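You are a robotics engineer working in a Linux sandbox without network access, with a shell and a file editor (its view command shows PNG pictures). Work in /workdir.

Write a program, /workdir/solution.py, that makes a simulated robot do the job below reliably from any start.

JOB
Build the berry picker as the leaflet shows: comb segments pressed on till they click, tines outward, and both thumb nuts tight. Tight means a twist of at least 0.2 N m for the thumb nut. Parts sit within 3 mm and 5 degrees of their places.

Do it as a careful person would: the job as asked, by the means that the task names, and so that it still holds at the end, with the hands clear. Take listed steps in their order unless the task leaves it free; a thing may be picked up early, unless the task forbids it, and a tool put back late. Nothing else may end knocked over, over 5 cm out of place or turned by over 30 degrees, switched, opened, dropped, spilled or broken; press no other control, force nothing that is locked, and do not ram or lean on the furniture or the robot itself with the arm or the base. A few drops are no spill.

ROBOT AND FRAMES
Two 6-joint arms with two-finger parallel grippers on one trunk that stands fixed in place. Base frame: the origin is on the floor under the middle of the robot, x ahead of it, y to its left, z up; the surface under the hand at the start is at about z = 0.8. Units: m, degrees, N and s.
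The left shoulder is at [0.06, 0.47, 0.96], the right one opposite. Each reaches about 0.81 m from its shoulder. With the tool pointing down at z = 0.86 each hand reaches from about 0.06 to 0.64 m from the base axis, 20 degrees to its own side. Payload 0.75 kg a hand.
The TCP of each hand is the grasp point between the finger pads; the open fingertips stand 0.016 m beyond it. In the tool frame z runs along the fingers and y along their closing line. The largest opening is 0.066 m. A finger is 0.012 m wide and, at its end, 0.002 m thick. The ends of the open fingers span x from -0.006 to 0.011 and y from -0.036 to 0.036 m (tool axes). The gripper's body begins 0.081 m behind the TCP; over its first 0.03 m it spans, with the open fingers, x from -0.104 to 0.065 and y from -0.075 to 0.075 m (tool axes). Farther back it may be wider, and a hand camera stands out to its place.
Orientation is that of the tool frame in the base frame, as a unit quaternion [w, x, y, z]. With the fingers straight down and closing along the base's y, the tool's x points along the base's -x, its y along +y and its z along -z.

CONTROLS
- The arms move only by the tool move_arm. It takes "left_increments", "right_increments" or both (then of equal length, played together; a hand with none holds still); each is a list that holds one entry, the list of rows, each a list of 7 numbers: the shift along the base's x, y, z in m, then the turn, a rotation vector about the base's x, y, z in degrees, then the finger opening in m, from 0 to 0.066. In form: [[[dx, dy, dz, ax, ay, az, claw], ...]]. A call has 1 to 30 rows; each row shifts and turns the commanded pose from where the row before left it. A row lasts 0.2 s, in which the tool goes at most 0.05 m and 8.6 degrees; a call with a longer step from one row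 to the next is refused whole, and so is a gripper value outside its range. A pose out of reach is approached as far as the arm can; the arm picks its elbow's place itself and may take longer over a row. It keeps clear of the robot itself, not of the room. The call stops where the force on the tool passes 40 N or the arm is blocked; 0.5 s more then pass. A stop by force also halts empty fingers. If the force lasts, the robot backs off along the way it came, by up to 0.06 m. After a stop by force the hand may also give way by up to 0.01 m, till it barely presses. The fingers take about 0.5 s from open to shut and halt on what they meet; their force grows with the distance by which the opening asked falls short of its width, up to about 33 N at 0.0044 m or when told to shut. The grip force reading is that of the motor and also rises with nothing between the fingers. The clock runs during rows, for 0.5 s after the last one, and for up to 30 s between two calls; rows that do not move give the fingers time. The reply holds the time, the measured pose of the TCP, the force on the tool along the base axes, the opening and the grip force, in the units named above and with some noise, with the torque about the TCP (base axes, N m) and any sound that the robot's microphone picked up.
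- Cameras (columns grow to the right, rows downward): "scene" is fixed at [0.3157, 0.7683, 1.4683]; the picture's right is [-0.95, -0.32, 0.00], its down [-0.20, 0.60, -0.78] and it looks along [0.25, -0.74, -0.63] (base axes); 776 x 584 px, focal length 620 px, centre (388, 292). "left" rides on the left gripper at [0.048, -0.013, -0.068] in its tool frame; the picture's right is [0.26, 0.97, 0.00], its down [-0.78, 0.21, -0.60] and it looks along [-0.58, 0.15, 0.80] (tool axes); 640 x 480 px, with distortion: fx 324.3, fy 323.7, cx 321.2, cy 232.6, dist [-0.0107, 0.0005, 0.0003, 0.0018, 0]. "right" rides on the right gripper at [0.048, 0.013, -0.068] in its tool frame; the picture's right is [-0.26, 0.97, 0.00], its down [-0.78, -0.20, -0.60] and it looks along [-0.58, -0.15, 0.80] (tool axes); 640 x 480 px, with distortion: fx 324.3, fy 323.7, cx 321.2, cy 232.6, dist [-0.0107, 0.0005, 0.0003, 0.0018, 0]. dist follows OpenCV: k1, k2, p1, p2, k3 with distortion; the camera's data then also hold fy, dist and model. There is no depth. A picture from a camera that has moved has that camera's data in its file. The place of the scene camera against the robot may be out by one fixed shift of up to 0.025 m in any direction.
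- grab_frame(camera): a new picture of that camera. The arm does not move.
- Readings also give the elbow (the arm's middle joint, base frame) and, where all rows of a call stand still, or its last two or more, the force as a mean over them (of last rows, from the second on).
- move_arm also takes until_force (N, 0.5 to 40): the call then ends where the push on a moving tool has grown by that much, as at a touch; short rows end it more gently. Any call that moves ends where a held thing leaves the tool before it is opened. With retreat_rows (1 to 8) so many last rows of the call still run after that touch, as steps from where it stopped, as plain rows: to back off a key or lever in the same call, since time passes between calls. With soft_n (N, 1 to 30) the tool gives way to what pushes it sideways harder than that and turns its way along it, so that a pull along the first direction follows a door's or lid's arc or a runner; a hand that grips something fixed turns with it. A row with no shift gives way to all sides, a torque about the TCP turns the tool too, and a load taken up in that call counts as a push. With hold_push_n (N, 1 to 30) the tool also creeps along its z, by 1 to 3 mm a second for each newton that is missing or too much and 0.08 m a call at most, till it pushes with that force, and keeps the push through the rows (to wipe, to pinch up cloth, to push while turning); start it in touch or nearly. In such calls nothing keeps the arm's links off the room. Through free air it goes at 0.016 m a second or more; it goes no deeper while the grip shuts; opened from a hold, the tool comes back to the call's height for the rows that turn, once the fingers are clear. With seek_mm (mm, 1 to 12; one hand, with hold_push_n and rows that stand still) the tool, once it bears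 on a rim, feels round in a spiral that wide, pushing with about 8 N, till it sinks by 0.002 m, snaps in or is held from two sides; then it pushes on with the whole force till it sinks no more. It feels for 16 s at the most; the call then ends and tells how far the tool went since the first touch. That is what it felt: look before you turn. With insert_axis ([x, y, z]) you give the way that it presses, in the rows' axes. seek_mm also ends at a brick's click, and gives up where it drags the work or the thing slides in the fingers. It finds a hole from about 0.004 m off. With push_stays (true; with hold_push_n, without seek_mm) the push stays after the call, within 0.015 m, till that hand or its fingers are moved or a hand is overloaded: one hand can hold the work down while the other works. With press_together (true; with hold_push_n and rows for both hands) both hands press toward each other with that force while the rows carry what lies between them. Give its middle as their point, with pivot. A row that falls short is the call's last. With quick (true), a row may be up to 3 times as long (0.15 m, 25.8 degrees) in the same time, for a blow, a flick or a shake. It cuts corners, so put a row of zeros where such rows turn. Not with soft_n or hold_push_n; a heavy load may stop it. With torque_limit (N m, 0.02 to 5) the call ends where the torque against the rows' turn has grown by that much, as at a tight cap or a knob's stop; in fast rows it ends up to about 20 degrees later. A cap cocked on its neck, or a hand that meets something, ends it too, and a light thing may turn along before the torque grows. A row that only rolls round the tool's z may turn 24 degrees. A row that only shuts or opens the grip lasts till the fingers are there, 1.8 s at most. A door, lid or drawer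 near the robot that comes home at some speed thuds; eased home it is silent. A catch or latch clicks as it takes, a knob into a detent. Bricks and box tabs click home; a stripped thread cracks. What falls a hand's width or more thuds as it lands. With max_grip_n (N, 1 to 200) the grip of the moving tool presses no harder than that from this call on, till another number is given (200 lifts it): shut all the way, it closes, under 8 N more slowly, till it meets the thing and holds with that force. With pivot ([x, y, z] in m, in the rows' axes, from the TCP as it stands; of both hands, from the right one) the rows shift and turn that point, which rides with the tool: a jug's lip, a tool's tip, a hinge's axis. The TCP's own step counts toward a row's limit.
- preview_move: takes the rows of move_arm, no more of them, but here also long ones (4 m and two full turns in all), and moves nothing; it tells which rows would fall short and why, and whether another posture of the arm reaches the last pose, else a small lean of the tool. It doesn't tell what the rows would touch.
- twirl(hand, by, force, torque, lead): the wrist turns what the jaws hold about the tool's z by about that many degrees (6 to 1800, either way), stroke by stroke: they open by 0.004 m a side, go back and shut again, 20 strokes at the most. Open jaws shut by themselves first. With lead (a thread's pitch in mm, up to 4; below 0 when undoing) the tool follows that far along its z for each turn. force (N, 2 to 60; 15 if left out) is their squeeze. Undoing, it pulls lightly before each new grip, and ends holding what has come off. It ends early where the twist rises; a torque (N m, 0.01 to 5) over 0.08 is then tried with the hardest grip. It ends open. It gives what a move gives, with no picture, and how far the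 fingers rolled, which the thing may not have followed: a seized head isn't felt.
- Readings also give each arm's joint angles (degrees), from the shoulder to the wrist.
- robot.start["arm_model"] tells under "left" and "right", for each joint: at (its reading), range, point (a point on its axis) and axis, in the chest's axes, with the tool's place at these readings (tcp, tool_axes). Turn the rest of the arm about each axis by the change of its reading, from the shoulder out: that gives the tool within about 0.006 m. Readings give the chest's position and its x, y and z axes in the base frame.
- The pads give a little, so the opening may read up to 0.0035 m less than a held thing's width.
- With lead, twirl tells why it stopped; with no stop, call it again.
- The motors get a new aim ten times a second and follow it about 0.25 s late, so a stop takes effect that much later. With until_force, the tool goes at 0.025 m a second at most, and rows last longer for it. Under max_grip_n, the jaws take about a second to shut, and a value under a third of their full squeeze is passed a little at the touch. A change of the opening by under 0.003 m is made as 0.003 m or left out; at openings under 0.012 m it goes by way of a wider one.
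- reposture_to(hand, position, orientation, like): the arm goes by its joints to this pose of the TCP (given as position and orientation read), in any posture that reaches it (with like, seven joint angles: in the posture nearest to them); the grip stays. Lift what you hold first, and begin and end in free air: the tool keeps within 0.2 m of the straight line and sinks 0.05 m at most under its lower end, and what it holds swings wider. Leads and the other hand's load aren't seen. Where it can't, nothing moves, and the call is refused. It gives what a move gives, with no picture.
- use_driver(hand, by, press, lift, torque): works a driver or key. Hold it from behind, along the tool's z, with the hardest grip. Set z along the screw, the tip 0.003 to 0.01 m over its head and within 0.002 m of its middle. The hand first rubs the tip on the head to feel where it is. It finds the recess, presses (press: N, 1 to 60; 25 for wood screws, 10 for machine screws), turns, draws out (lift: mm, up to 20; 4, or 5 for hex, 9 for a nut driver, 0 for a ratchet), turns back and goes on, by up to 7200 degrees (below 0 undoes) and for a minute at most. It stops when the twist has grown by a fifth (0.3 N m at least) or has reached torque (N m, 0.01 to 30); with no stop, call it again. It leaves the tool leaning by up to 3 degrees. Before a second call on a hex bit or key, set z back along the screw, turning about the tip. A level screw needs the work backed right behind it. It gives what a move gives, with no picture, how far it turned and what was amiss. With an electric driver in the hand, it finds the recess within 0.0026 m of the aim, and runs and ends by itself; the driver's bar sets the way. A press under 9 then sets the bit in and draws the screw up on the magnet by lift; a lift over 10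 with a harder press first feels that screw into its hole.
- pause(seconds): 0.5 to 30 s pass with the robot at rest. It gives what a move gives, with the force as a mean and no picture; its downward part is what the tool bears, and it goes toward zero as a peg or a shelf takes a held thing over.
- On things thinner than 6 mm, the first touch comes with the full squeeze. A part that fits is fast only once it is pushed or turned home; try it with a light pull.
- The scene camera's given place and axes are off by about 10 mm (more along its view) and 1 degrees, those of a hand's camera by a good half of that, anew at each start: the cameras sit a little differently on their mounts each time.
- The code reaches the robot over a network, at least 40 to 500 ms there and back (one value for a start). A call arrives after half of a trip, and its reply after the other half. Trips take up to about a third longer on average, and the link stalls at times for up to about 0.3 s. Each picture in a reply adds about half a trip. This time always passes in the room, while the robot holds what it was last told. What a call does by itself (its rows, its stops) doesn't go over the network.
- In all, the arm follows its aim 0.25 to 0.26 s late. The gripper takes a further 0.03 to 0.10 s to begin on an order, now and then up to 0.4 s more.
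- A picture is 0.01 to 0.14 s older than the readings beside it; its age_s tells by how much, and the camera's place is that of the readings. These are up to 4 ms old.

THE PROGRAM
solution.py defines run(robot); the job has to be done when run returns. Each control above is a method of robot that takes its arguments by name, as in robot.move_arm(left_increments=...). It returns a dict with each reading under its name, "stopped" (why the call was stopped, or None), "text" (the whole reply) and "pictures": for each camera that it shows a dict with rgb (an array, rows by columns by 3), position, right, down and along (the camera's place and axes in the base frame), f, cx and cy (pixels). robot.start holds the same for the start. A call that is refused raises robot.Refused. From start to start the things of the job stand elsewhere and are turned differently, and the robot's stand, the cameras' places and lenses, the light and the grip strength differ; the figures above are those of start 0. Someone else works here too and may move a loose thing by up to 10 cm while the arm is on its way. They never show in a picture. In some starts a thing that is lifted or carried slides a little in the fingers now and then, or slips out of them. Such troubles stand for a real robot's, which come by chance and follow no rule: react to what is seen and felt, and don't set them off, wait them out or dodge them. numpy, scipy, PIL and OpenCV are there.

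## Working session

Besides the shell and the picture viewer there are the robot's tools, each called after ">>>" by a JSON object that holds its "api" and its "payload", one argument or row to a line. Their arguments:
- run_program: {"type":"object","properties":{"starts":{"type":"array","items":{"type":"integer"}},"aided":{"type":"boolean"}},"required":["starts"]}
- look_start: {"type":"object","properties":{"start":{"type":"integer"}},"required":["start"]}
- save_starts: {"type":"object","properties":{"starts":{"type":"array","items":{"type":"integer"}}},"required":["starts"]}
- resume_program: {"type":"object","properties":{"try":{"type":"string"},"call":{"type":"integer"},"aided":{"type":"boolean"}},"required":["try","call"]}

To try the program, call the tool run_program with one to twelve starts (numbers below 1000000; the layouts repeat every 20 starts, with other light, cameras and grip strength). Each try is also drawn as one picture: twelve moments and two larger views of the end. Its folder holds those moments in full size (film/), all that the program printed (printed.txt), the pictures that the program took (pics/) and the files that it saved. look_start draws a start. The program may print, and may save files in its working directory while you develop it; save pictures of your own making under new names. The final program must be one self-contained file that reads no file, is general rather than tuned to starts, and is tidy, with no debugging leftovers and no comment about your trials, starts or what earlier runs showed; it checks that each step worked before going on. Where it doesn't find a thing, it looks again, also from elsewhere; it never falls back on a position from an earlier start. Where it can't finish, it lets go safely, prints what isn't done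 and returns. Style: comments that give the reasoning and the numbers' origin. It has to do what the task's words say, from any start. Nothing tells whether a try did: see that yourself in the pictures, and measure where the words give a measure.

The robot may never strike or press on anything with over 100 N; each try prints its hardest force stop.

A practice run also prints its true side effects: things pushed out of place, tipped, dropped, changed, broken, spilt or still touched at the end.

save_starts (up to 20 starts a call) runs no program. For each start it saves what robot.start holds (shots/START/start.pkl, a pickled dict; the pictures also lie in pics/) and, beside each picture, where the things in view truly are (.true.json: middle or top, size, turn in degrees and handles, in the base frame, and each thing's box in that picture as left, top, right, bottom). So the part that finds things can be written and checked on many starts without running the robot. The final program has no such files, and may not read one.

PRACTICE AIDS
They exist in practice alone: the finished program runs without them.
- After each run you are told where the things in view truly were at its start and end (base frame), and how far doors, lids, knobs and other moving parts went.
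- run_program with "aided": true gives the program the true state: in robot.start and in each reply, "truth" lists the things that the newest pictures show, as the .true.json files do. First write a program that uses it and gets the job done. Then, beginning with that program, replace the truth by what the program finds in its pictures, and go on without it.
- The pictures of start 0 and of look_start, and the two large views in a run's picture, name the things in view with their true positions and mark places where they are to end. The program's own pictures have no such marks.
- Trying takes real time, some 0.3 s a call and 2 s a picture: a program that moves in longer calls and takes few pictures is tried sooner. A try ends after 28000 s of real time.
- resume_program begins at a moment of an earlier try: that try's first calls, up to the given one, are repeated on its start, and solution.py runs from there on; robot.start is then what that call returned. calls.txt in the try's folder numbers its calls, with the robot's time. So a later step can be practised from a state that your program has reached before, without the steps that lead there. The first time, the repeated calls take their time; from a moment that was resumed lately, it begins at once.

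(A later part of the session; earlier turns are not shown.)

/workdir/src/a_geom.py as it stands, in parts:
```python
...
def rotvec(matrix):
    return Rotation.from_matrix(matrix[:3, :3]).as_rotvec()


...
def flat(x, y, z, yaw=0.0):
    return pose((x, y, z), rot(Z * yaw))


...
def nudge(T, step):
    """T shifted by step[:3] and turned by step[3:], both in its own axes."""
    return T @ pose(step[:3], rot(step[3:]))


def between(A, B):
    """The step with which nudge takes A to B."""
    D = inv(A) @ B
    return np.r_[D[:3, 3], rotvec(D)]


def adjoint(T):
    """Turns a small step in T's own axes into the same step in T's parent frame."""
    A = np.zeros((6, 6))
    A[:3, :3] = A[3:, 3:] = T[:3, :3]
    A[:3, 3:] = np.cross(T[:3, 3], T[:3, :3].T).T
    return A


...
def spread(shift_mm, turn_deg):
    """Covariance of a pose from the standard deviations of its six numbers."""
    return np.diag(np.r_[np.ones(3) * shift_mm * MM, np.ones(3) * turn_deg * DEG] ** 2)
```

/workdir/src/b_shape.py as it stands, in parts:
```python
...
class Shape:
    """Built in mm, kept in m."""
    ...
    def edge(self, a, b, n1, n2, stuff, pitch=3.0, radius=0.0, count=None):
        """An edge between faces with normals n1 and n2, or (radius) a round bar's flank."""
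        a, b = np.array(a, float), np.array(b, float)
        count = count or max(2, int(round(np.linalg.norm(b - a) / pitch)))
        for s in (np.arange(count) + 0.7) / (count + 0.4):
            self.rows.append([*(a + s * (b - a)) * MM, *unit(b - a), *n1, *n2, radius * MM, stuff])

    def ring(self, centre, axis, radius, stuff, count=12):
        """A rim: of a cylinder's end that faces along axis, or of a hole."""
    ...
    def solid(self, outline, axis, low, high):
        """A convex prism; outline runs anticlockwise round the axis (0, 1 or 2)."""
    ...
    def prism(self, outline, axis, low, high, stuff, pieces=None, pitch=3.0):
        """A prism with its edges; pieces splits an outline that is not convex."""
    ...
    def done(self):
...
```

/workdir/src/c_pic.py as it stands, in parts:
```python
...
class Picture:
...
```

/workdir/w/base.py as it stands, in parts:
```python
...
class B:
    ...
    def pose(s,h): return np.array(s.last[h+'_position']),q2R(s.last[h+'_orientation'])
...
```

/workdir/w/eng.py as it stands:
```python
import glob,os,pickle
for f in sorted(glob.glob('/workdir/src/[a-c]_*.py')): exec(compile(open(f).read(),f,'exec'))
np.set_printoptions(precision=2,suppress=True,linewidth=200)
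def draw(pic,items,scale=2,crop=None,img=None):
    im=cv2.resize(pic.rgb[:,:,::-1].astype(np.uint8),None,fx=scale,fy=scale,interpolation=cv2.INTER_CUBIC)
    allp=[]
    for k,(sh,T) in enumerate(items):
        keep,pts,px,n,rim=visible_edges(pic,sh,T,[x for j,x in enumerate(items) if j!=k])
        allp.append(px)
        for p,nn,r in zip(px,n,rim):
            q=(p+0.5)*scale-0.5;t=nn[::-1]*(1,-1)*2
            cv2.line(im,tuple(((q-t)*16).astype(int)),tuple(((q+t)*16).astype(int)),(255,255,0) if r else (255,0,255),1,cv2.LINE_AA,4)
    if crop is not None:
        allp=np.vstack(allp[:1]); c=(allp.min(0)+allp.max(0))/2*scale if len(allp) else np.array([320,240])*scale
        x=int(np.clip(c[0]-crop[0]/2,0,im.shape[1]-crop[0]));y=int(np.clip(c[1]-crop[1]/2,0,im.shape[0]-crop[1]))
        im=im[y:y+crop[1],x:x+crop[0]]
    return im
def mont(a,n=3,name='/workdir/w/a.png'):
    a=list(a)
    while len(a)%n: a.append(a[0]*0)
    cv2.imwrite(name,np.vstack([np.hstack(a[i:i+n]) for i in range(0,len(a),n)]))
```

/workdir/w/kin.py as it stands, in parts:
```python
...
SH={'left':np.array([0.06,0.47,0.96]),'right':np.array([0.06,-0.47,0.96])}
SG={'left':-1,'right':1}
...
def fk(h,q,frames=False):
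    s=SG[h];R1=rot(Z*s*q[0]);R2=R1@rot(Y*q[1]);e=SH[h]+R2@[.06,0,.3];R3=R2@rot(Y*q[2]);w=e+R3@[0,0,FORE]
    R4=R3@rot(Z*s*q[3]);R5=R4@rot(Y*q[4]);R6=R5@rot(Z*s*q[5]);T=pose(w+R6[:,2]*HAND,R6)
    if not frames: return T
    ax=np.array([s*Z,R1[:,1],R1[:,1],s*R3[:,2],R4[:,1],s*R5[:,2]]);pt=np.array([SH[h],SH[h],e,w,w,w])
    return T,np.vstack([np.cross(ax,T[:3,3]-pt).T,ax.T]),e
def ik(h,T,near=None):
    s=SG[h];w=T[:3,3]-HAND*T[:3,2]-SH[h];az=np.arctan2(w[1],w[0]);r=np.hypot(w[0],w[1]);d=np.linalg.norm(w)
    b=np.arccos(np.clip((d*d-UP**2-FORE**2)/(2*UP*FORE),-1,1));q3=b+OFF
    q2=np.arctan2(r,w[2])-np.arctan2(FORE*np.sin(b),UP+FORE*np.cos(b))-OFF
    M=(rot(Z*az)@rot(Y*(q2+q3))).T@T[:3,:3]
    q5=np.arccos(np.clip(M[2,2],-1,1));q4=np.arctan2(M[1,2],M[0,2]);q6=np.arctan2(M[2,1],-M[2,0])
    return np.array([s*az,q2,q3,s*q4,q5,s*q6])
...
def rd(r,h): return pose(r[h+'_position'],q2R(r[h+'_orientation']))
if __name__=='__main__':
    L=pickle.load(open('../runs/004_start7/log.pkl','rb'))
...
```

>>> {"api": "run_program", "payload": {
  "starts": [2,10],
  "aided": true
}}

```text
start 2: the program ran to its end; ended at 455 s after 367 calls; force stops 0; side effects: none; picture: runs/005_start2/film.png
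truly, at the start (base frame, m): clamp bar middle [0.435, -0.315, 0.829], turned -90.0 degrees; picker side middle [0.505, 0.235, 0.852], turned -90.0 degrees; picker side middle [0.505, 0.175, 0.852], turned -90.0 degrees; picker back middle [0.555, -0.295, 0.852], turned -90.0 degrees; berry gate middle [0.505, -0.295, 0.847], turned -90.0 degrees; handle plate middle [0.314, -0.358, 0.84], turned -156.0 degrees; comb segment middle [0.397, 0.311, 0.824], turned 80.0 degrees; comb segment middle [0.501, 0.104, 0.824], turned 58.0 degrees; comb segment middle [0.345, 0.211, 0.824], turned -90.0 degrees; comb segment middle [0.288, 0.166, 0.824], turned -84.0 degrees; comb segment middle [0.345, 0.115, 0.824], turned -90.0 degrees; comb segment middle [0.288, -0.161, 0.824], turned -89.0 degrees; thumb nut middle [0.282, -0.089, 0.823], turned -2.0 degrees; thumb nut middle [0.25, 0.032, 0.823], turned -71.0 degrees; picker floor middle [0.425, -0.045, 0.862], turned -90.0 degrees; picker work board middle [0.445, -0.045, 0.807], turned -90.0 degrees
truly, at the end (base frame, m): clamp bar middle [0.435, -0.315, 0.829], turned -90.0 degrees; picker side middle [0.505, 0.235, 0.852], turned -90.0 degrees; picker side middle [0.505, 0.175, 0.852], turned -90.0 degrees; picker back middle [0.555, -0.295, 0.852], turned -90.0 degrees; berry gate middle [0.505, -0.295, 0.847], turned -90.0 degrees; handle plate middle [0.314, -0.358, 0.84], turned -156.0 degrees; comb segment middle [0.397, 0.311, 0.824], turned 80.0 degrees; comb segment middle [0.501, 0.104, 0.824], turned 58.0 degrees; comb segment middle [0.345, 0.211, 0.824], turned -90.0 degrees; comb segment middle [0.288, 0.166, 0.824], turned -84.0 degrees; comb segment middle [0.345, 0.115, 0.824], turned -90.0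 degrees; comb segment middle [0.288, -0.161, 0.824], turned -89.0 degrees; thumb nut middle [0.282, -0.089, 0.823], turned -2.0 degrees; thumb nut middle [0.25, 0.032, 0.823], turned -71.0 degrees; grow bag rim middle [0.429, 0.536, 0.993]; open grow bag middle [0.429, 0.536, 0.876], turned -90.0 degrees
left 179.3743498325348 227.1
right 344.3568379878998 454.4

start 10: the program ran to its end; ended at 527 s after 367 calls; force stops 0; side effects: none; picture: runs/005_start10/film.png
truly, at the start (base frame, m): clamp bar middle [0.485, -0.265, 0.829], turned -90.0 degrees; picker side middle [0.555, 0.285, 0.852], turned -90.0 degrees; picker side middle [0.555, 0.225, 0.852], turned -90.0 degrees; picker back middle [0.605, -0.245, 0.852], turned -90.0 degrees; berry gate middle [0.555, -0.245, 0.847], turned -90.0 degrees; handle plate middle [0.363, -0.366, 0.84], turned 165.0 degrees; comb segment middle [0.392, 0.26, 0.824], turned -70.0 degrees; comb segment middle [0.395, 0.309, 0.824], turned -90.0 degrees; comb segment middle [0.331, 0.065, 0.824], turned -72.0 degrees; comb segment middle [0.395, 0.213, 0.824], turned -90.0 degrees; comb segment middle [0.499, -0.095, 0.824], turned -77.0 degrees; comb segment middle [0.48, 0.148, 0.824], turned -4.0 degrees; thumb nut middle [0.312, -0.195, 0.823], turned 60.0 degrees; thumb nut middle [0.375, -0.02, 0.823], turned 140.0 degrees; picker floor middle [0.475, 0.005, 0.862], turned -90.0 degrees; picker work board middle [0.495, 0.005, 0.807], turned -90.0 degrees
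truly, at the end (base frame, m): clamp bar middle [0.485, -0.265, 0.829], turned -90.0 degrees; picker side middle [0.555, 0.285, 0.852], turned -90.0 degrees; picker side middle [0.555, 0.225, 0.852], turned -90.0 degrees; picker back middle [0.605, -0.245, 0.852], turned -90.0 degrees; berry gate middle [0.555, -0.245, 0.847], turned -90.0 degrees; handle plate middle [0.363, -0.366, 0.84], turned 165.0 degrees; comb segment middle [0.392, 0.26, 0.824], turned -70.0 degrees; comb segment middle [0.395, 0.309, 0.824], turned -90.0 degrees; comb segment middle [0.331, 0.065, 0.824], turned -72.0 degrees; comb segment middle [0.395, 0.213, 0.824], turned -90.0 degrees; comb segment middle [0.499, -0.095, 0.824], turned -77.0 degrees; comb segment middle [0.48, 0.148, 0.824], turned -4.0 degrees; thumb nut middle [0.312, -0.195, 0.823], turned 60.0 degrees; thumb nut middle [0.375, -0.02, 0.823], turned 140.0 degrees; grow bag rim middle [0.479, 0.586, 0.993]; open grow bag middle [0.479, 0.586, 0.876], turned -90.0 degrees
left 185.1968080997467 262.0
right 358.1794767379761 526.4
```

```bash
cd /workdir/w; cat > t5.py <<'E'
from kin import *
import sys
mv=pickle.load(open('../runs/005_start2/mv.pkl','rb'))
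mv=[m for m in mv[1:] if m['h']=='left']
E=[]
for i,m in enumerate(mv):
    T=rd(m['read'],'left');C=pose(m['p'],m['R']);q=ik('left',T);qc=ik('left',C)
    _,J,_=fk('left',q,True);w=np.r_[m['read']['left_wrist_force'],m['read']['left_moment']]
    tau=J.T@w;E.append(np.r_[(qc-q)/DEG,tau])
    if 29<=i<54 or 78<=i<102 and i%2 or i>=149: print(i,(C[:3,3]-pose(mv[29]['p'])[:3,3])*1e3,(T[:3,3]-rd(mv[29]['read'],'left')[:3,3])*1e3,'cmd-q',(qc-q)/DEG,'tau',tau)
E=np.array(E)
for j in range(6): print(j,np.polyfit(E[:,j],E[:,6+j],1),np.corrcoef(E[:,j],E[:,6+j])[0,1].round(2),np.percentile(E[:,j],[2,98]))
E
python3 t5.py
```

```text
29 [0. 0. 0.] [0. 0. 0.] cmd-q [ 0.02 -0.46 -0.7  -0.74  0.27  0.07] tau [ 0.35 -0.13 -3.56  0.08 -2.69  0.04]
30 [2. 0. 0.] [0. 0. 0.] cmd-q [-0.18 -0.21 -1.08 -0.74  0.4  -0.13] tau [ 0.05  0.29 -2.32 -0.01 -2.07  0.13]
31 [4. 0. 0.] [ 1.3  0.9 -0.2] cmd-q [-0.15 -0.05 -1.38 -0.8   0.44 -0.21] tau [-0.18  0.67 -1.18 -0.08 -1.3   0.14]
32 [6. 0. 0.] [2.6 2.1 0.1] cmd-q [-0.14  0.25 -1.78 -0.79  0.54 -0.19] tau [0.17 1.98 2.92 0.03 1.21 0.11]
33 [8. 0. 0.] [5.  3.  1.2] cmd-q [-0.04  0.57 -2.05 -0.76  0.74 -0.1 ] tau [0.33 1.5  3.15 0.11 1.63 0.15]
34 [10.  0.  0.] [6.7 2.1 4.4] cmd-q [-0.11  0.75 -1.71 -0.82  0.54 -0.17] tau [0.19 1.3  3.93 0.03 2.41 0.13]
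35 [12.  0.  0.] [9.  2.7 4.7] cmd-q [-0.06  0.89 -1.88 -0.76  0.66 -0.12] tau [-0.06  0.74  3.94 -0.06  2.73  0.1 ]
36 [10.  0.  0.] [9.1 2.6 4.8] cmd-q [ 0.14  0.6  -1.41 -0.76  0.48  0.07] tau [ 0.2  -0.1   0.56 -0.    0.54  0.03]
37 [8. 0. 0.] [9.3 2.3 4.8] cmd-q [ 0.31  0.34 -1.01 -0.7   0.43  0.24] tau [ 0.33 -1.3  -2.6   0.09 -1.33  0.01]
38 [6. 0. 0.] [9.1 2.4 3.8] cmd-q [ 0.52  0.04 -0.74 -0.76  0.37  0.46] tau [-0.19 -0.93 -2.76 -0.18 -1.62 -0.1 ]
39 [4. 0. 0.] [7.3 3.6 0.6] cmd-q [ 0.63 -0.14 -1.07 -0.75  0.47  0.68] tau [-0.28 -0.79 -3.72 -0.21 -2.47 -0.13]
40 [2. 0. 0.] [ 4.6  2.3 -0.9] cmd-q [ 0.48 -0.49 -0.83 -0.79  0.33  0.53] tau [-0.36 -0.91 -3.99 -0.3  -2.64 -0.13]
41 [0. 0. 0.] [ 2.8  3.  -1.3] cmd-q [ 0.55 -0.4  -1.04 -0.79  0.45  0.61] tau [-0.62 -0.31 -3.43 -0.39 -2.54 -0.16]
42 [-2.  0.  0.] [ 0.3  2.7 -0.8] cmd-q [ 0.48 -0.38 -0.98 -0.8   0.37  0.54] tau [-0.48 -0.18 -4.18 -0.31 -3.12 -0.15]
43 [-4.  0.  0.] [-1.2  2.1 -1.3] cmd-q [ 0.49 -0.55 -0.82 -0.8   0.38  0.55] tau [ 0.   -0.55 -3.81 -0.11 -2.67 -0.14]
44 [-6.  0.  0.] [-3.7  2.4 -0.6] cmd-q [ 0.46 -0.42 -0.88 -0.8   0.32  0.52] tau [-0.64 -0.45 -4.1  -0.39 -2.91 -0.12]
45 [-8.  0.  0.] [-5.  3. -1.] cmd-q [ 0.58 -0.42 -0.97 -0.8   0.41  0.64] tau [ 0.19 -0.45 -4.04 -0.06 -2.88 -0.12]
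46 [-10.   0.   0.] [-6.2  2.2 -0.6] cmd-q [ 0.61 -0.63 -0.56 -0.81  0.22  0.67] tau [-0.48 -0.39 -3.71 -0.32 -2.65 -0.17]
47 [-12.   0.   0.] [-8.5  1.8 -1. ] cmd-q [ 0.55 -0.67 -0.58 -0.81  0.28  0.61] tau [-0.03 -0.61 -3.99 -0.17 -2.75 -0.16]
48 [-10.   0.   0.] [-8.6  1.7 -1.1] cmd-q [ 0.32 -0.44 -0.95 -0.81  0.42  0.39] tau [-0.07  0.47 -1.04 -0.13 -1.11 -0.09]
49 [-8.  0.  0.] [-8.6  1.8 -1.1] cmd-q [ 0.12 -0.19 -1.33 -0.81  0.55  0.19] tau [-0.07  1.44  1.   -0.11 -0.09  0.04]
50 [-6.  0.  0.] [-8.6  1.9 -0.3] cmd-q [-0.07  0.09 -1.6  -0.81  0.54 -0.01] tau [0.54 1.76 2.96 0.21 1.33 0.07]
51 [-4.  0.  0.] [-6.4  2.4  1. ] cmd-q [-0.03  0.36 -1.76 -0.77  0.68 -0.08] tau [0.55 1.64 3.54 0.24 1.83 0.15]
52 [-2.  0.  0.] [-5.4  2.5  2.6] cmd-q [-0.11  0.65 -1.89 -0.8   0.68 -0.05] tau [ 0.01  1.27  3.04 -0.01  1.65  0.12]
53 [0. 0. 0.] [-3.3  1.9  4.4] cmd-q [-0.17  0.64 -1.54 -0.74  0.43 -0.13] tau [0.64 1.05 3.83 0.25 2.42 0.15]
79 [0. 0. 4.] [-1.4  0.9 -0.3] cmd-q [-0.01 -0.45 -1.54 -0.83  0.76  0.04] tau [ 0.06  1.66 -0.39  0.02 -1.28  0.07]
81 [0. 0. 8.] [-2.2  1.9  2.4] cmd-q [-0.02 -0.48 -1.75 -0.83  0.58  0.03] tau [ 0.13  1.65  1.14  0.07 -0.04  0.16]
83 [ 0.  0. 12.] [-2.7  2.2  5.3] cmd-q [-0.06 -0.47 -1.98 -0.8   0.64 -0.02] tau [ 0.13  2.46  1.56 -0.01 -0.15  0.07]
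85 [0. 0. 8.] [-1.4  0.8  5.7] cmd-q [-0.06 -0.46 -1.15 -0.74  0.31 -0.03] tau [-0.01  0.32 -2.69 -0.02 -2.25  0.1 ]
87 [0. 0. 4.] [-0.5 -0.4  4.2] cmd-q [-0.06 -0.45 -0.68 -0.74  0.24 -0.02] tau [ 0.29 -0.21 -3.61  0.16 -2.73  0.09]
89 [0. 0. 0.] [-0.5 -0.6  1.5] cmd-q [-0.06 -0.36 -0.57 -0.77  0.2  -0.01] tau [-0.02 -0.63 -3.43  0.06 -2.33  0.14]
91 [ 0.  0. -4.] [-0.4 -0.5 -2.2] cmd-q [-0.03 -0.25 -0.68 -0.8   0.36  0.04] tau [-0.09 -0.79 -3.16 -0.01 -2.    0.1 ]
93 [ 0.  0. -8.] [-1.  -0.4 -6.3] cmd-q [-0.08 -0.17 -0.82 -0.8   0.42 -0.11] tau [-0.01 -0.71 -3.25  0.03 -2.11  0.11]
95 [  0.   0. -12.] [ -1.2  -0.1 -10.3] cmd-q [-0.08 -0.11 -0.91 -0.8   0.45 -0.1 ] tau [ 0.67 -0.62 -2.99  0.32 -1.93  0.12]
97 [ 0.  0. -8.] [ -2.    1.3 -10.4] cmd-q [-0.06 -0.17 -1.62 -0.8   0.8   0.03] tau [ 0.13  1.27  0.43 -0.01 -0.44  0.07]
99 [ 0.  0. -4.] [-2.7  2.6 -9.2] cmd-q [-0.03 -0.21 -2.1  -0.8   0.91  0.05] tau [ 0.03  2.48  1.95 -0.01  0.16  0.08]
101 [0. 0. 0.] [-3.3  3.5 -5.8] cmd-q [-0.02 -0.27 -2.13 -0.8   0.59  0.04] tau [ 0.45  2.45  1.37  0.15 -0.31  0.09]
149 [0. 0. 0.] [-2.5  1.9  3.8] cmd-q [-0.08  0.35 -1.21 -0.76  0.13  0.59] tau [ 0.6   0.77  3.44  0.13  2.33 -0.15]
150 [0. 0. 0.] [-2.5  1.9  3.8] cmd-q [-0.08  0.35 -1.21 -0.76  0.13  0.59] tau [ 0.08  1.03  3.71 -0.17  2.41 -0.15]
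151 [0. 0. 0.] [-2.5  1.9  3.8] cmd-q [-0.08  0.35 -1.21 -0.76  0.13  0.59] tau [ 0.04  0.73  3.09 -0.18  2.04 -0.13]
152 [0. 0. 0.] [-2.4  1.9  3.8] cmd-q [-0.07  0.33 -1.19 -0.76  0.12  0.6 ] tau [ 0.13  1.13  3.49 -0.12  2.15 -0.12]
153 [0. 0. 0.] [-2.4  1.9  3.8] cmd-q [-0.07  0.33 -1.19 -0.76  0.12  0.6 ] tau [ 0.45  1.09  3.56 -0.01  2.24 -0.15]
154 [-110.  230.  100.] [-108.8  228.7  109.6] cmd-q [-0.32  0.33  0.21 -0.28  0.01  0.55] tau [ 0.32 -0.52 -2.45  0.13 -1.09 -0.13]
0 [-0.5   0.11] -0.26 [-0.32  0.59]
1 [0.77 0.52] 0.44 [-1.31  1.04]
2 [-3.16 -3.75] -0.69 [-2.52  0.96]
3 [0.05 0.02] 0.13 [-1.12  0.92]
4 [ 0.89 -0.53] 0.22 [-1.58  0.94]
5 [-0.18  0.04] -0.67 [-0.43  0.89]
```

```bash
cd /workdir/w; cat > t6.py <<'E'
from kin import *
def plot(series,name,size=(300,420)):
    ims=[]
    for title,x,y in series:
        im=np.full((*size,3),255,np.uint8);x=np.array(x);y=np.array(y)
        u=20+(x-x.min())/(np.ptp(x)+1e-9)*(size[1]-40);v=size[0]-20-(y-y.min())/(np.ptp(y)+1e-9)*(size[0]-50)
        P=np.c_[u,v].astype(np.int32);cv2.polylines(im,[P],False,(200,200,200),1)
        for p in P: cv2.circle(im,tuple(p),2,(200,0,0),-1)
        cv2.putText(im,'%s x%.1f..%.1f y%.2f..%.2f'%(title,x.min(),x.max(),y.min(),y.max()),(3,15),0,.5,(0,0,0),1);ims.append(im)
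    mont(ims,name)
if __name__=='__main__':
  S=[]
  for run,h in (('005_start2','left'),('005_start10','right')):
    mv=pickle.load(open(f'../runs/{run}/mv.pkl','rb'))
    mv=[m for m in mv[1:] if m['h']==h]
    Q=np.array([ik(h,rd(m['read'],h)) for m in mv])/DEG;C=np.array([ik(h,pose(m['p'],m['R'])) for m in mv])/DEG
    for j in range(6): S.append(('%s J%d'%(h,j),Q[29:150,j],(C-Q)[29:150,j]))
    print(np.c_[Q[:23],(C-Q)[:23],np.sign(np.diff(Q[:23],axis=0,prepend=Q[:1]))][:14])
  plot(S,4)
E
python3 t6.py
```

```text
[[ 44.99  38.5   49.83  34.65  77.7   57.66  -0.08   0.44  -1.56   0.37   0.65  -0.42   0.     0.     0.     0.     0.     0.  ]
 [ 46.58  31.61  69.86  33.26  61.97  38.3    0.22  -0.96  -0.77  -0.27   0.47  -0.43   1.    -1.     1.    -1.    -1.    -1.  ]
 [ 73.54  39.03  47.98 -22.81  80.75 115.03  -0.61   0.19  -1.08   1.01  -0.21  -0.17   1.     1.    -1.    -1.     1.     1.  ]
 [ 64.4   21.92  64.29  -0.06  70.36 115.34  -0.76  -1.33   0.69   1.53  -0.84  -1.06  -1.    -1.     1.     1.    -1.     1.  ]
 [ 52.15   8.49  84.01  -1.95  62.76 -24.63   0.17  -1.35   1.01  -1.38  -1.68   0.97  -1.    -1.     1.    -1.    -1.    -1.  ]
 [ 43.71  28.29  66.39  19.73  86.18 -20.95   0.17   0.13  -0.75  -0.86  -0.73   0.43  -1.     1.    -1.     1.     1.     1.  ]
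 [ 60.51  33.75  52.69   1.78  76.16  81.22  -0.13   1.05  -2.67   0.62   1.23  -0.28   1.     1.    -1.    -1.    -1.     1.  ]
 [ 43.91  19.38  69.84  15.9   86.99 -58.54   0.11  -1.78   1.    -1.13  -1.72  -0.3   -1.    -1.     1.     1.     1.    -1.  ]
 [ 46.27  36.6   49.53   7.56  92.41 -29.56   0.5   -0.09  -0.46  -1.03  -1.04   0.59   1.     1.    -1.    -1.     1.     1.  ]
 [ 46.79  17.78  74.39   1.7   73.13 -72.3   -0.06  -1.86   1.52  -0.83  -2.47   0.4    1.    -1.     1.    -1.    -1.    -1.  ]
 [ 65.47  15.47  91.44 -29.35  60.55 -46.28   0.24  -0.19   0.55  -2.03  -1.58   1.93   1.    -1.     1.    -1.    -1.     1.  ]
 [ 47.82  17.11  76.79  15.96  75.68 -52.95   0.11  -0.08  -0.39  -0.95  -1.35   0.66  -1.     1.    -1.     1.     1.    -1.  ]
 [ 64.93   8.6   98.92 -28.36  61.82 -35.16   0.39  -1.05   0.98  -2.09  -1.51   2.14   1.    -1.     1.    -1.    -1.     1.  ]
 [ 40.19  35.85  40.98  30.95  96.71  33.4    0.06   0.96  -2.69  -0.28   1.03   0.77  -1.     1.    -1.     1.     1.     1.  ]]
[[ 40.68  21.23  64.66  12.61  91.44 -12.82   0.62   0.14  -0.9   -0.74  -0.14  -0.19   0.     0.     0.     0.     0.     0.  ]
 [ 43.48  22.6   66.82  28.13  77.91  31.42   0.29  -0.78  -0.54   0.08   0.5    0.18   1.     1.     1.     1.    -1.     1.  ]
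 [ 50.2   19.52  81.74  -0.34  52.12  79.14  -0.09   0.07  -0.2    0.81   0.14  -0.59   1.    -1.     1.    -1.    -1.     1.  ]
 [ 35.91   6.63 107.98  43.42  47.03 -18.84  -0.05  -0.86   0.02  -0.83  -0.22   0.23  -1.    -1.     1.     1.    -1.    -1.  ]
 [ 70.01  30.72  63.9  -32.01  81.45 -32.63   0.52  -0.2    0.3   -1.62  -0.92   1.02   1.     1.    -1.    -1.     1.    -1.  ]
 [ 35.57  16.02  78.86  21.18  73.95  12.38  -0.18  -0.85  -0.16  -0.53   0.22   0.5   -1.    -1.     1.     1.    -1.     1.  ]
 [ 51.14  29.28  62.04   8.33  82.92  43.04  -0.16   0.57  -1.32  -0.04   0.3    0.07   1.     1.    -1.    -1.     1.     1.  ]
 [ 70.24  26.61  71.25 -22.84  88.17  -1.45   0.33  -1.29   0.75  -1.21  -0.5    0.52   1.    -1.     1.    -1.     1.    -1.  ]
 [ 36.38  17.72  88.36  18.4   46.79 -94.49   0.2   -0.5    0.94  -0.56  -2.97  -0.09  -1.    -1.     1.     1.    -1.    -1.  ]
 [ 54.25  35.25  46.02 -19.69  96.98 -64.35   0.51  -1.65   2.78  -1.59  -2.92   1.46   1.     1.    -1.    -1.     1.     1.  ]
 [ 69.73  15.06  89.91 -18.03  64.75  72.4   -0.22  -0.7   -0.43   0.15   0.37   0.14   1.    -1.     1.     1.    -1.     1.  ]
 [ 45.12  15.9   84.58  -0.3   65.58 -51.24   0.01  -0.23   0.16  -1.47  -1.73   0.81  -1.     1.    -1.     1.     1.    -1.  ]
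 [ 41.83  37.88  46.91  20.6   84.5   40.72  -0.39   0.93  -2.5    0.05   1.18   0.54  -1.     1.    -1.     1.     1.     1.  ]
 [ 48.71  43.35  36.57  -2.25  93.22 -53.59   0.49  -3.34   3.37  -1.35  -2.88   0.02   1.     1.    -1.    -1.     1.    -1.  ]]
```

View /workdir/w/a.png

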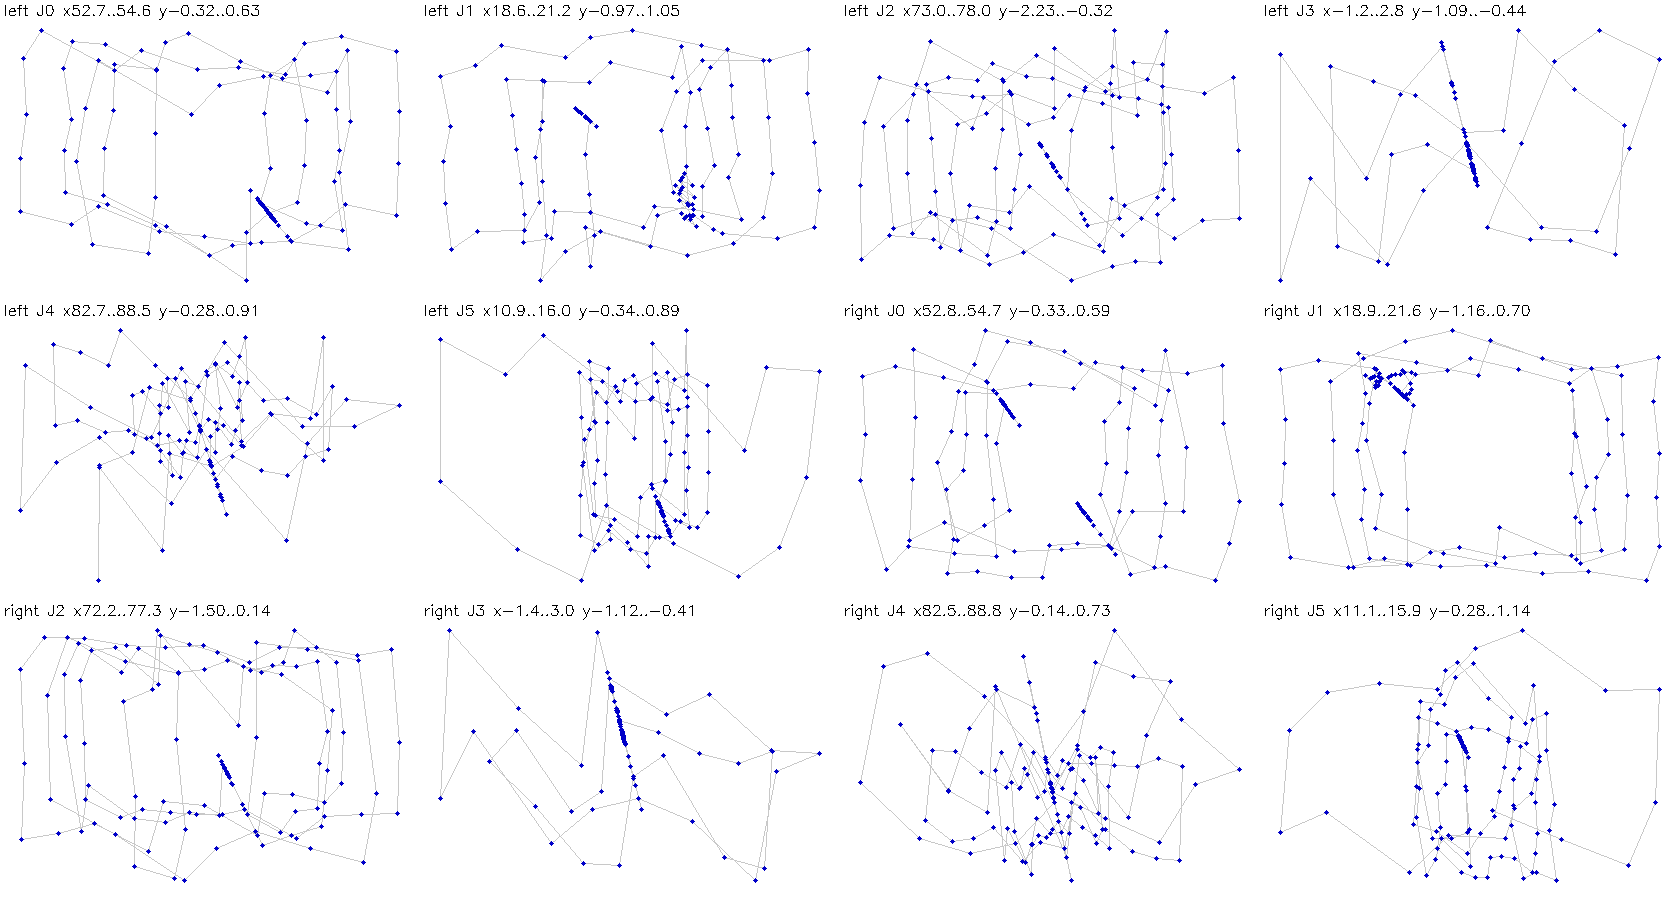

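```bash
cd /workdir/src; cat > c_zparts.py <<'E'

# ---------------------------------------------------------------------------
# The parts, in mm, measured from many views of them. Each has its origin in the
# middle of its underside and the floor's axes: x from the comb to the back, z up.
# ---------------------------------------------------------------------------
PLATE = 9.0          # thickness of the floor and of the handle plate
WALL = 62.0          # height of the sides and the back
ROD_X, ROD_Y, ROD_TOP = 11.5, 61.5, 94.0
COMB_X, COMB_PITCH = -54.0, 18.0
BACK_X, NOTCH_X = 59.0, -30.0


def make_floor():
    s = Shape()
    s.box((-65, 65), (-68, 68), (0, PLATE), WOOD)
    for i, x in itertools.product(range(6), (COMB_X - 5.5, COMB_X + 5.5)):
        stud = (x, (i - 2.5) * COMB_PITCH)
        s.bar(stud, 2, PLATE, PLATE + 10, 2.35, METAL, pitch=4, cone=1.5)
        s.ring(np.r_[stud, PLATE + 10], Z, 1.4, METAL, 4)
    for (x, y), side in itertools.product([(COMB_X, ROD_Y), (50, ROD_Y), (BACK_X, 35)], (-1, 1)):
        s.bar((x, side * y), 2, PLATE, PLATE + 14, 3.0, METAL, cone=1.2)
        s.ring(np.r_[x, side * y, PLATE + 13], Z, 2.9, METAL, 6)
    for side in (-1, 1):
        s.bar((ROD_X, side * ROD_Y), 2, PLATE, ROD_TOP, 2.75, METAL, cone=2)
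        s.ring(np.r_[ROD_X, side * ROD_Y, ROD_TOP], Z, 1.9, METAL, 6)
    return s.done()


def make_comb():
    s = Shape()
    s.box((-11, 11), (-8.5, 8.5), (0, 18), BLACK, pitch=1.5)
    for y in (-4.5, 4.5):
        s.bar((y, 4.0), 0, -87, -11, 1.5, METAL, pitch=4)
    return s.done()


def make_bar():
    s = Shape()
    s.prism([(-68, 0), (-55, 0), (-55, 19), (55, 19), (55, 0), (68, 0), (68, 28), (-68, 28)],
            0, -9.8, 9.8, METAL,
            [[(-68, 0), (-55, 0), (-55, 28), (-68, 28)], [(55, 0), (68, 0), (68, 28), (55, 28)],
             [(-68, 19), (68, 19), (68, 28), (-68, 28)]])
    for side in (-1, 1):
        s.ring(np.r_[0, side * ROD_Y, 28], Z, 3.5, HOLE)
    return s.done()


def make_side():
    s = Shape()
    s.prism([(0, -42), (28.3, -42), (28.3, -65), (41.5, -65), (WALL, -42), (WALL, -35), (53, -35),
             (53, -25), (WALL, -25), (WALL, 65), (0, 65)], 1, -6.5, 6.5, RED,
            [[(0, -42), (53, -42), (53, 65), (0, 65)],
             [(28.3, -65), (41.5, -65), (WALL, -42), (WALL, -35), (28.3, -35)],
             [(28.3, -25), (WALL, -25), (WALL, 65), (28.3, 65)]])
    for x in (ROD_X, 50):
        s.ring(np.r_[x, 0, WALL], Z, 3.4, HOLE)
    return s.done()


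def make_back():
    s = Shape()
    s.box((-6, 6), (-54, 54), (0, WALL), RED)
    for y in (-35, 35):
        s.ring(np.r_[0, y, WALL], Z, 3.4, HOLE)
    return s.done()


def make_gate():
    s = Shape()
    s.box((-2, 2), (-52, 52), (0, 48), YELLOW)
    s.bar((48, 0), 1, -67, 67, 3.9, YELLOW)
    for side in (-1, 1):
        s.ring(np.r_[0, side * 67, 48], Y * side, 3.9, YELLOW)
    return s.done()


def make_lid():
    """The handle plate."""
    s = Shape()
    s.box((-53.5, 53.5), (-68, 68), (0, PLATE), WOOD)
    for side in (-1, 1):
        s.box(sorted((side * 41.5, side * 50.5)), (-8.5, 8.5), (PLATE, 51), WOOD)
        s.ring(np.r_[0, side * ROD_Y, PLATE], Z, 3.4, HOLE)
        for x in np.arange(-38, 39, 4.0):    # the grip is a barrel, 22 mm across in its middle
            s.edge((x - 1, 0, 41.5), (x + 1, 0, 41.5), X, X, RED, count=1,
                   radius=side * (11.1 - 2.0 * (x / 41.5) ** 2))
    angles = np.arange(8) * np.pi / 4
    s.solid(np.c_[np.cos(angles), np.sin(angles)] * 9.5 + (0, 41.5), 0, -41.5, 41.5)
    return s.done()


def make_nut():
    s = Shape()
    s.bar((0, 0), 2, 4, 16, 13, YELLOW, pitch=2)
    s.ring(np.r_[0, 0, 16], Z, 13, YELLOW, 36)
    s.ring(np.r_[0, 0, 4], -Z, 13, YELLOW, 36)
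    s.ring(np.r_[0, 0, 16], Z, 3.1, HOLE, 16)
    return s.done()


def make_block(half_x, half_y, height, stuff, pitch=4.0):
    s = Shape()
    s.box((-half_x, half_x), (-half_y, half_y), (0, height), stuff, pitch)
    return s.done()


SHAPES = dict(floor=make_floor(), comb=make_comb(), bar=make_bar(), side=make_side(),
              back=make_back(), gate=make_gate(), lid=make_lid(), nut=make_nut(),
              side_rack=make_block(45, 52, 18, WOOD), back_rack=make_block(47, 45, 18, WOOD))

E
cd ../w; cat > t7.py <<'E'
from kin import *
import sys
F=SHAPES['floor'];OUT={}
for run,fx,fy in (('005_start2',.425,-.045),('005_start10',.475,.005)):
  L=pickle.load(open(f'../runs/{run}/log.pkl','rb'));mv=pickle.load(open(f'../runs/{run}/mv.pkl','rb'));W=flat(fx,fy,.815)
  for h in ('left','right'):
    LL=[l for l in L if l['cam']==h and l['name']=='floor'];MV=[m for m in mv[1:] if m['h']==h]
    a=np.array([l['pic']['rgb'] for l in LL]).max(-1);M=cv2.dilate((np.percentile(a,80,axis=0)<70).astype(np.uint8),np.ones((9,9)))==0
    D=[];e=np.zeros(6)
    for l,m in zip(LL,MV):
        p=Picture(l['pic']);p.free=M;tcp=rd(l['read'],h);mount=inv(tcp)@p.told
        g=inv(pose(tcp[:3,3]+e[:3],rot(e[3:])@tcp[:3,:3])@mount)@W;A=adjoint(inv(g)@inv(mount));C=A@spread(4,2.5 if not D else 1.5)@A.T
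        f=fit(p,F,g,C);f=fit(p,F,f.T,C*.2)
        true=W@inv(f.T)@inv(mount);ee=np.r_[true[:3,3]-tcp[:3,3],rotvec(true@inv(tcp))]
        if f.score>.45: e=ee; D.append(dict(T=f.T,info=f.info,tcp=tcp,told=p.told,cmd=pose(m['p'],m['R']),W=W,read=l['read']))
        if run=='005_start2' and h=='left' or f.score<.45:print(h,'%.2f'%f.score,f.count,ee[:3]*1e3,ee[3:]/DEG,'tool',rotvec(inv(tcp)@true)/DEG,'vs cmd',rotvec(m['R'].T@true[:3,:3])/DEG,(true[:3,3]-m['p'])*1e3,(ik(h,tcp)/DEG).round())
    OUT[run,h]=D
pickle.dump(OUT,open('cal.pkl','wb'))
E
python3 t7.py
```

```text
left 0.73 432 [-3.39 -1.17  1.03] [0.65 3.01 0.87] tool [-0.76  1.82 -2.53] vs cmd [-1.27  1.58 -3.45] [-4.67  0.83 -4.28] [45. 38. 50. 35. 78. 58.]
left 0.67 467 [-4.13 -0.85 -0.25] [0.42 3.15 1.32] tool [-0.21  1.84 -2.9 ] vs cmd [-0.93  2.34 -4.49] [ -3.29   1.05 -13.8 ] [47. 32. 70. 33. 62. 38.]
left 0.69 500 [ 3.63  0.89 -9.74] [0.81 1.93 2.75] tool [-2.58  0.04 -2.31] vs cmd [-2.94 -1.06 -1.45] [ -0.09   3.07 -13.17] [ 74.  39.  48. -23.  81. 115.]
left 0.68 502 [ 0.96 -2.63 -6.26] [1.05 2.52 2.05] tool [-2.21 -0.1  -2.6 ] vs cmd [-3.06 -1.78 -2.49] [ -0.37  -4.92 -15.67] [ 64.  22.  64.  -0.  70. 115.]
left 0.63 553 [-0.42  8.79 -9.7 ] [-0.    2.77  2.11] tool [ 1.76  1.13 -2.78] vs cmd [ 3.61  2.55 -2.6 ] [ -2.32   6.84 -17.08] [ 52.   8.  84.  -2.  63. -25.]
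left 0.67 519 [-4.7   7.32 -2.52] [0.43 2.7  1.75] tool [ 1.99  0.91 -2.39] vs cmd [ 3.21  1.82 -2.4 ] [-9.34  9.83 -4.31] [ 44.  28.  66.  20.  86. -21.]
left 0.66 487 [-1.71 -0.89 -6.23] [1.05 2.53 2.07] tool [-1.92  1.28 -2.54] vs cmd [-2.39  0.76 -2.63] [ -3.28   3.51 -11.19] [61. 34. 53.  2. 76. 81.]
left 0.69 475 [-0.88  8.5  -5.12] [0.27 2.76 1.73] tool [ 2.2  -0.51 -2.37] vs cmd [ 4.84 -0.14 -3.08] [ -3.05   6.51 -13.59] [ 44.  19.  70.  16.  87. -59.]
left 0.70 508 [-3.41  9.83 -4.62] [0.3  2.34 1.87] tool [ 2.02  0.64 -2.13] vs cmd [ 3.64  1.51 -2.08] [-5.91 14.1  -7.65] [ 46.  37.  50.   8.  92. -30.]
left 0.71 510 [ 2.62  9.65 -7.34] [-0.04  2.7   2.16] tool [ 2.09 -0.77 -2.64] vs cmd [ 5.01 -0.6  -2.48] [ -0.31   7.88 -16.47] [ 47.  18.  74.   2.  73. -72.]
left 0.68 506 [ 7.2  14.73 -8.6 ] [-0.02  1.58  3.16] tool [ 2.05  0.51 -2.83] vs cmd [ 4.18  0.4  -2.28] [  3.84  17.59 -10.8 ] [ 65.  15.  91. -29.  61. -46.]
left 0.67 538 [-1.37  9.26 -6.37] [0.26 2.72 1.78] tool [ 2.01 -0.19 -2.56] vs cmd [ 3.94  0.24 -2.39] [-7.11 11.88 -9.41] [ 48.  17.  77.  16.  76. -53.]
left 0.70 539 [ 5.34 14.53 -8.8 ] [0.06 1.57 3.22] tool [ 1.97  0.92 -2.84] vs cmd [ 4.43  1.45 -2.01] [  3.47  15.47 -14.81] [ 65.   9.  99. -28.  62. -35.]
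left 0.71 516 [-6.07  3.35 -0.85] [0.25 2.54 0.78] tool [ 0.54  1.84 -1.85] vs cmd [ 0.62  2.41 -1.98] [-8.6   4.83 -5.36] [40. 36. 41. 31. 97. 33.]
left 0.69 472 [-0.57 -3.83 -3.81] [0.92 2.94 1.86] tool [-1.94  0.57 -2.98] vs cmd [-2.85 -0.28 -3.03] [ -0.99  -3.56 -13.48] [57. 15. 81. 14. 58. 93.]
left 0.70 509 [ 3.65 -1.63 -7.67] [0.88 2.45 2.65] tool [-2.47 -0.45 -2.74] vs cmd [-2.87 -1.71 -2.32] [  2.72   2.89 -12.88] [ 68.  21.  71. -14.  64. 123.]
left 0.66 552 [-4.79  0.95 -4.95] [0.64 2.68 1.86] tool [-0.14  1.64 -2.88] vs cmd [ 0.28  1.49 -3.08] [-9.35  2.77 -3.89] [54. 17. 85. 21. 59. 33.]
left 0.72 469 [-4.04  6.95 -7.43] [0.71 1.91 2.15] tool [ 0.19  2.16 -2.02] vs cmd [ 0.5   3.07 -2.31] [ -4.92  10.76 -12.43] [60. 38. 41. -8. 95. 24.]
left 0.63 479 [-3.64 -0.3  -1.61] [0.73 3.13 1.15] tool [-0.59  2.06 -2.65] vs cmd [-1.69  2.48 -2.68] [ -4.78  -0.37 -17.34] [50. 33. 56. 26. 72. 49.]
left 0.63 488 [ 2.21 -1.49 -6.38] [0.87 2.54 2.45] tool [-2.38  0.14 -2.75] vs cmd [-2.8  -0.85 -2.31] [ -0.24   2.98 -11.91] [ 62.  34.  60.  -4.  68. 112.]
left 0.61 453 [-5.55  0.69  0.5 ] [0.95 2.55 1.28] tool [-0.51  1.93 -2.25] vs cmd [-0.76  1.95 -2.96] [-9.77  3.39 -3.95] [47. 34. 55. 25. 88. 49.]
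left 0.60 484 [ 0.1  -2.43 -3.76] [0.86 2.98 1.77] tool [-1.93  1.03 -2.83] vs cmd [-3.65  0.47 -2.93] [ -3.86   0.41 -20.88] [57. 33. 56. 12. 68. 90.]
```

```bash
cd /workdir/w; cat > t8.py <<'E'
from kin import *
from scipy.optimize import least_squares
OUT=pickle.load(open('cal.pkl','rb'))
def grav(h,q):
    T,J,e=fk(h,q,True); w=T[:3,3]-HAND*T[:3,2]; c=T[:3,3]-0.12*T[:3,2]-0.015*T[:3,0]
    s=SG[h];a=np.array([-np.sin(s*q[0]),np.cos(s*q[0]),0]);g=-Z
    th=np.cross(c-w,g)
    return np.array([0,a@(np.cross(e-SH[h],g)*2.2+np.cross(w-e,g)*1.6+th),a@(np.cross(w-e,g)*1.6+th),J[3:,3]@th,J[3:,4]@th,J[3:,5]@th])
if __name__=='__main__':
 for (run,h),D in OUT.items():
  Q=[ik(h,d['tcp']) for d in D]
  for name,use in (('off+mount',[1,1,0,0,0]),('+base',[1,1,1,0,0]),('+grav',[1,1,0,1,0]),('+base+grav',[1,1,1,1,0]),('+gain',[1,1,1,1,1])):
    def res(x,raw=False):
        x=x.reshape(5,6)*np.array(use)[:,None];o=[]
        for d,q in zip(D,Q):
            T=fk(h,q+x[0]*DEG+x[3]*DEG*grav(h,q)+x[4]*DEG*(q-np.array([50,30,60,0,80,0])*DEG));mount=inv(d['tcp'])@d['told']
            sc=np.r_[[MM]*3,[DEG]*3]
            cam=pose(SH[h])@nudge(np.eye(4),x[2]*sc)@pose(-SH[h])@T@nudge(mount,x[1]*sc)
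            e=between(inv(cam)@d['W'],d['T'])/sc
            o.append(e if raw else e/[.4,.4,.6,.25,.25,.15])
        return np.array(o) if raw else np.r_[np.ravel(o),(x/np.array([[3]*6,[3]*3+[1]*3,[3]*3+[1]*3,[5]*6,[1]*6])).ravel()]
    r=least_squares(res,np.zeros(30));print(run,h,len(D),name,'rms',res(r.x,True).std(0))
    if name in('off+mount','+gain'): print(r.x.reshape(5,6)[np.array(use)>0])
E
python3 t8.py
```

```text
005_start2 left 22 off+mount rms [0.44 0.48 0.5  0.15 0.17 0.07]
[[-1.02  0.34 -0.49  1.5   1.85  1.16]
 [-0.89 -8.47  0.83 -0.09  0.17 -0.04]]
005_start2 left 22 +base rms [0.22 0.28 0.29 0.11 0.1  0.04]
005_start2 left 22 +grav rms [0.35 0.45 0.38 0.16 0.11 0.06]
005_start2 left 22 +base+grav rms [0.22 0.26 0.3  0.11 0.1  0.04]
005_start2 left 22 +gain rms [0.21 0.24 0.28 0.1  0.1  0.05]
[[-0.5   1.6  -1.03  1.61  1.76  1.57]
 [-0.75 -8.12 -0.87 -0.16  0.12 -0.06]
 [ 5.33  0.91  0.32 -0.24 -0.39  0.05]
 [-0.   -0.97  1.82 -0.99 -1.52  0.35]
 [-0.14  0.43  0.02 -0.06  0.05 -0.  ]]
005_start2 right 22 off+mount rms [0.22 0.26 0.33 0.22 0.14 0.06]
[[-0.42  0.14 -0.22  0.76  0.73 -0.22]
 [-2.72  0.92  1.13 -0.19  0.1   0.4 ]]
005_start2 right 22 +base rms [0.2  0.22 0.27 0.19 0.14 0.04]
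005_start2 right 22 +grav rms [0.19 0.23 0.35 0.22 0.14 0.05]
005_start2 right 22 +base+grav rms [0.18 0.18 0.3  0.19 0.14 0.04]
005_start2 right 22 +gain rms [0.17 0.16 0.28 0.19 0.14 0.04]
[[-0.23 -0.08 -0.25  0.76  0.65 -0.08]
 [-2.49  0.23  1.21 -0.29  0.11  0.38]
 [ 2.49  0.05  0.98 -0.25  0.36 -0.03]
 [ 0.   -0.41  0.78  0.87  1.96  1.23]
 [-0.05  0.21 -0.08 -0.04  0.04  0.01]]
005_start10 left 22 off+mount rms [0.56 0.46 0.52 0.17 0.16 0.11]
[[ -0.89   0.51  -0.77   1.08   2.21   1.05]
 [  3.55  -1.11 -14.61  -0.53   0.39  -0.1 ]]
005_start10 left 22 +base rms [0.27 0.22 0.34 0.11 0.13 0.08]
005_start10 left 22 +grav rms [0.38 0.42 0.41 0.18 0.13 0.1 ]
005_start10 left 22 +base+grav rms [0.25 0.22 0.37 0.09 0.12 0.08]
005_start10 left 22 +gain rms [0.22 0.21 0.37 0.09 0.12 0.08]
[[ -0.32   1.56  -0.95   1.09   1.95   1.37]
 [  3.12  -2.63 -13.11  -0.64   0.46  -0.22]
 [  5.36   2.65   3.78  -0.24  -0.15   0.04]
 [  0.    -0.95   1.27   1.78   3.93   2.24]
 [ -0.01   0.41   0.02  -0.16  -0.06  -0.02]]
005_start10 right 22 off+mount rms [0.21 0.24 0.43 0.11 0.12 0.07]
[[  0.95  -0.03   0.21  -2.6   -0.46  -6.18]
 [  4.08  -3.24 -12.62   0.47   0.9   -0.7 ]]
005_start10 right 22 +base rms [0.17 0.24 0.31 0.11 0.12 0.05]
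005_start10 right 22 +grav rms [0.2  0.25 0.35 0.11 0.12 0.07]
005_start10 right 22 +base+grav rms [0.18 0.23 0.3  0.1  0.12 0.05]
005_start10 right 22 +gain rms [0.17 0.23 0.31 0.1  0.11 0.05]
[[  0.87  -0.29   0.16  -2.56  -0.49  -6.18]
 [  3.83  -3.95 -12.26   0.39   0.94  -0.64]
 [  0.68   0.92   1.65  -0.14  -0.09   0.1 ]
 [  0.     0.17   0.47   3.16   1.26   0.62]
 [  0.    -0.12   0.02   0.06   0.04   0.02]]
```

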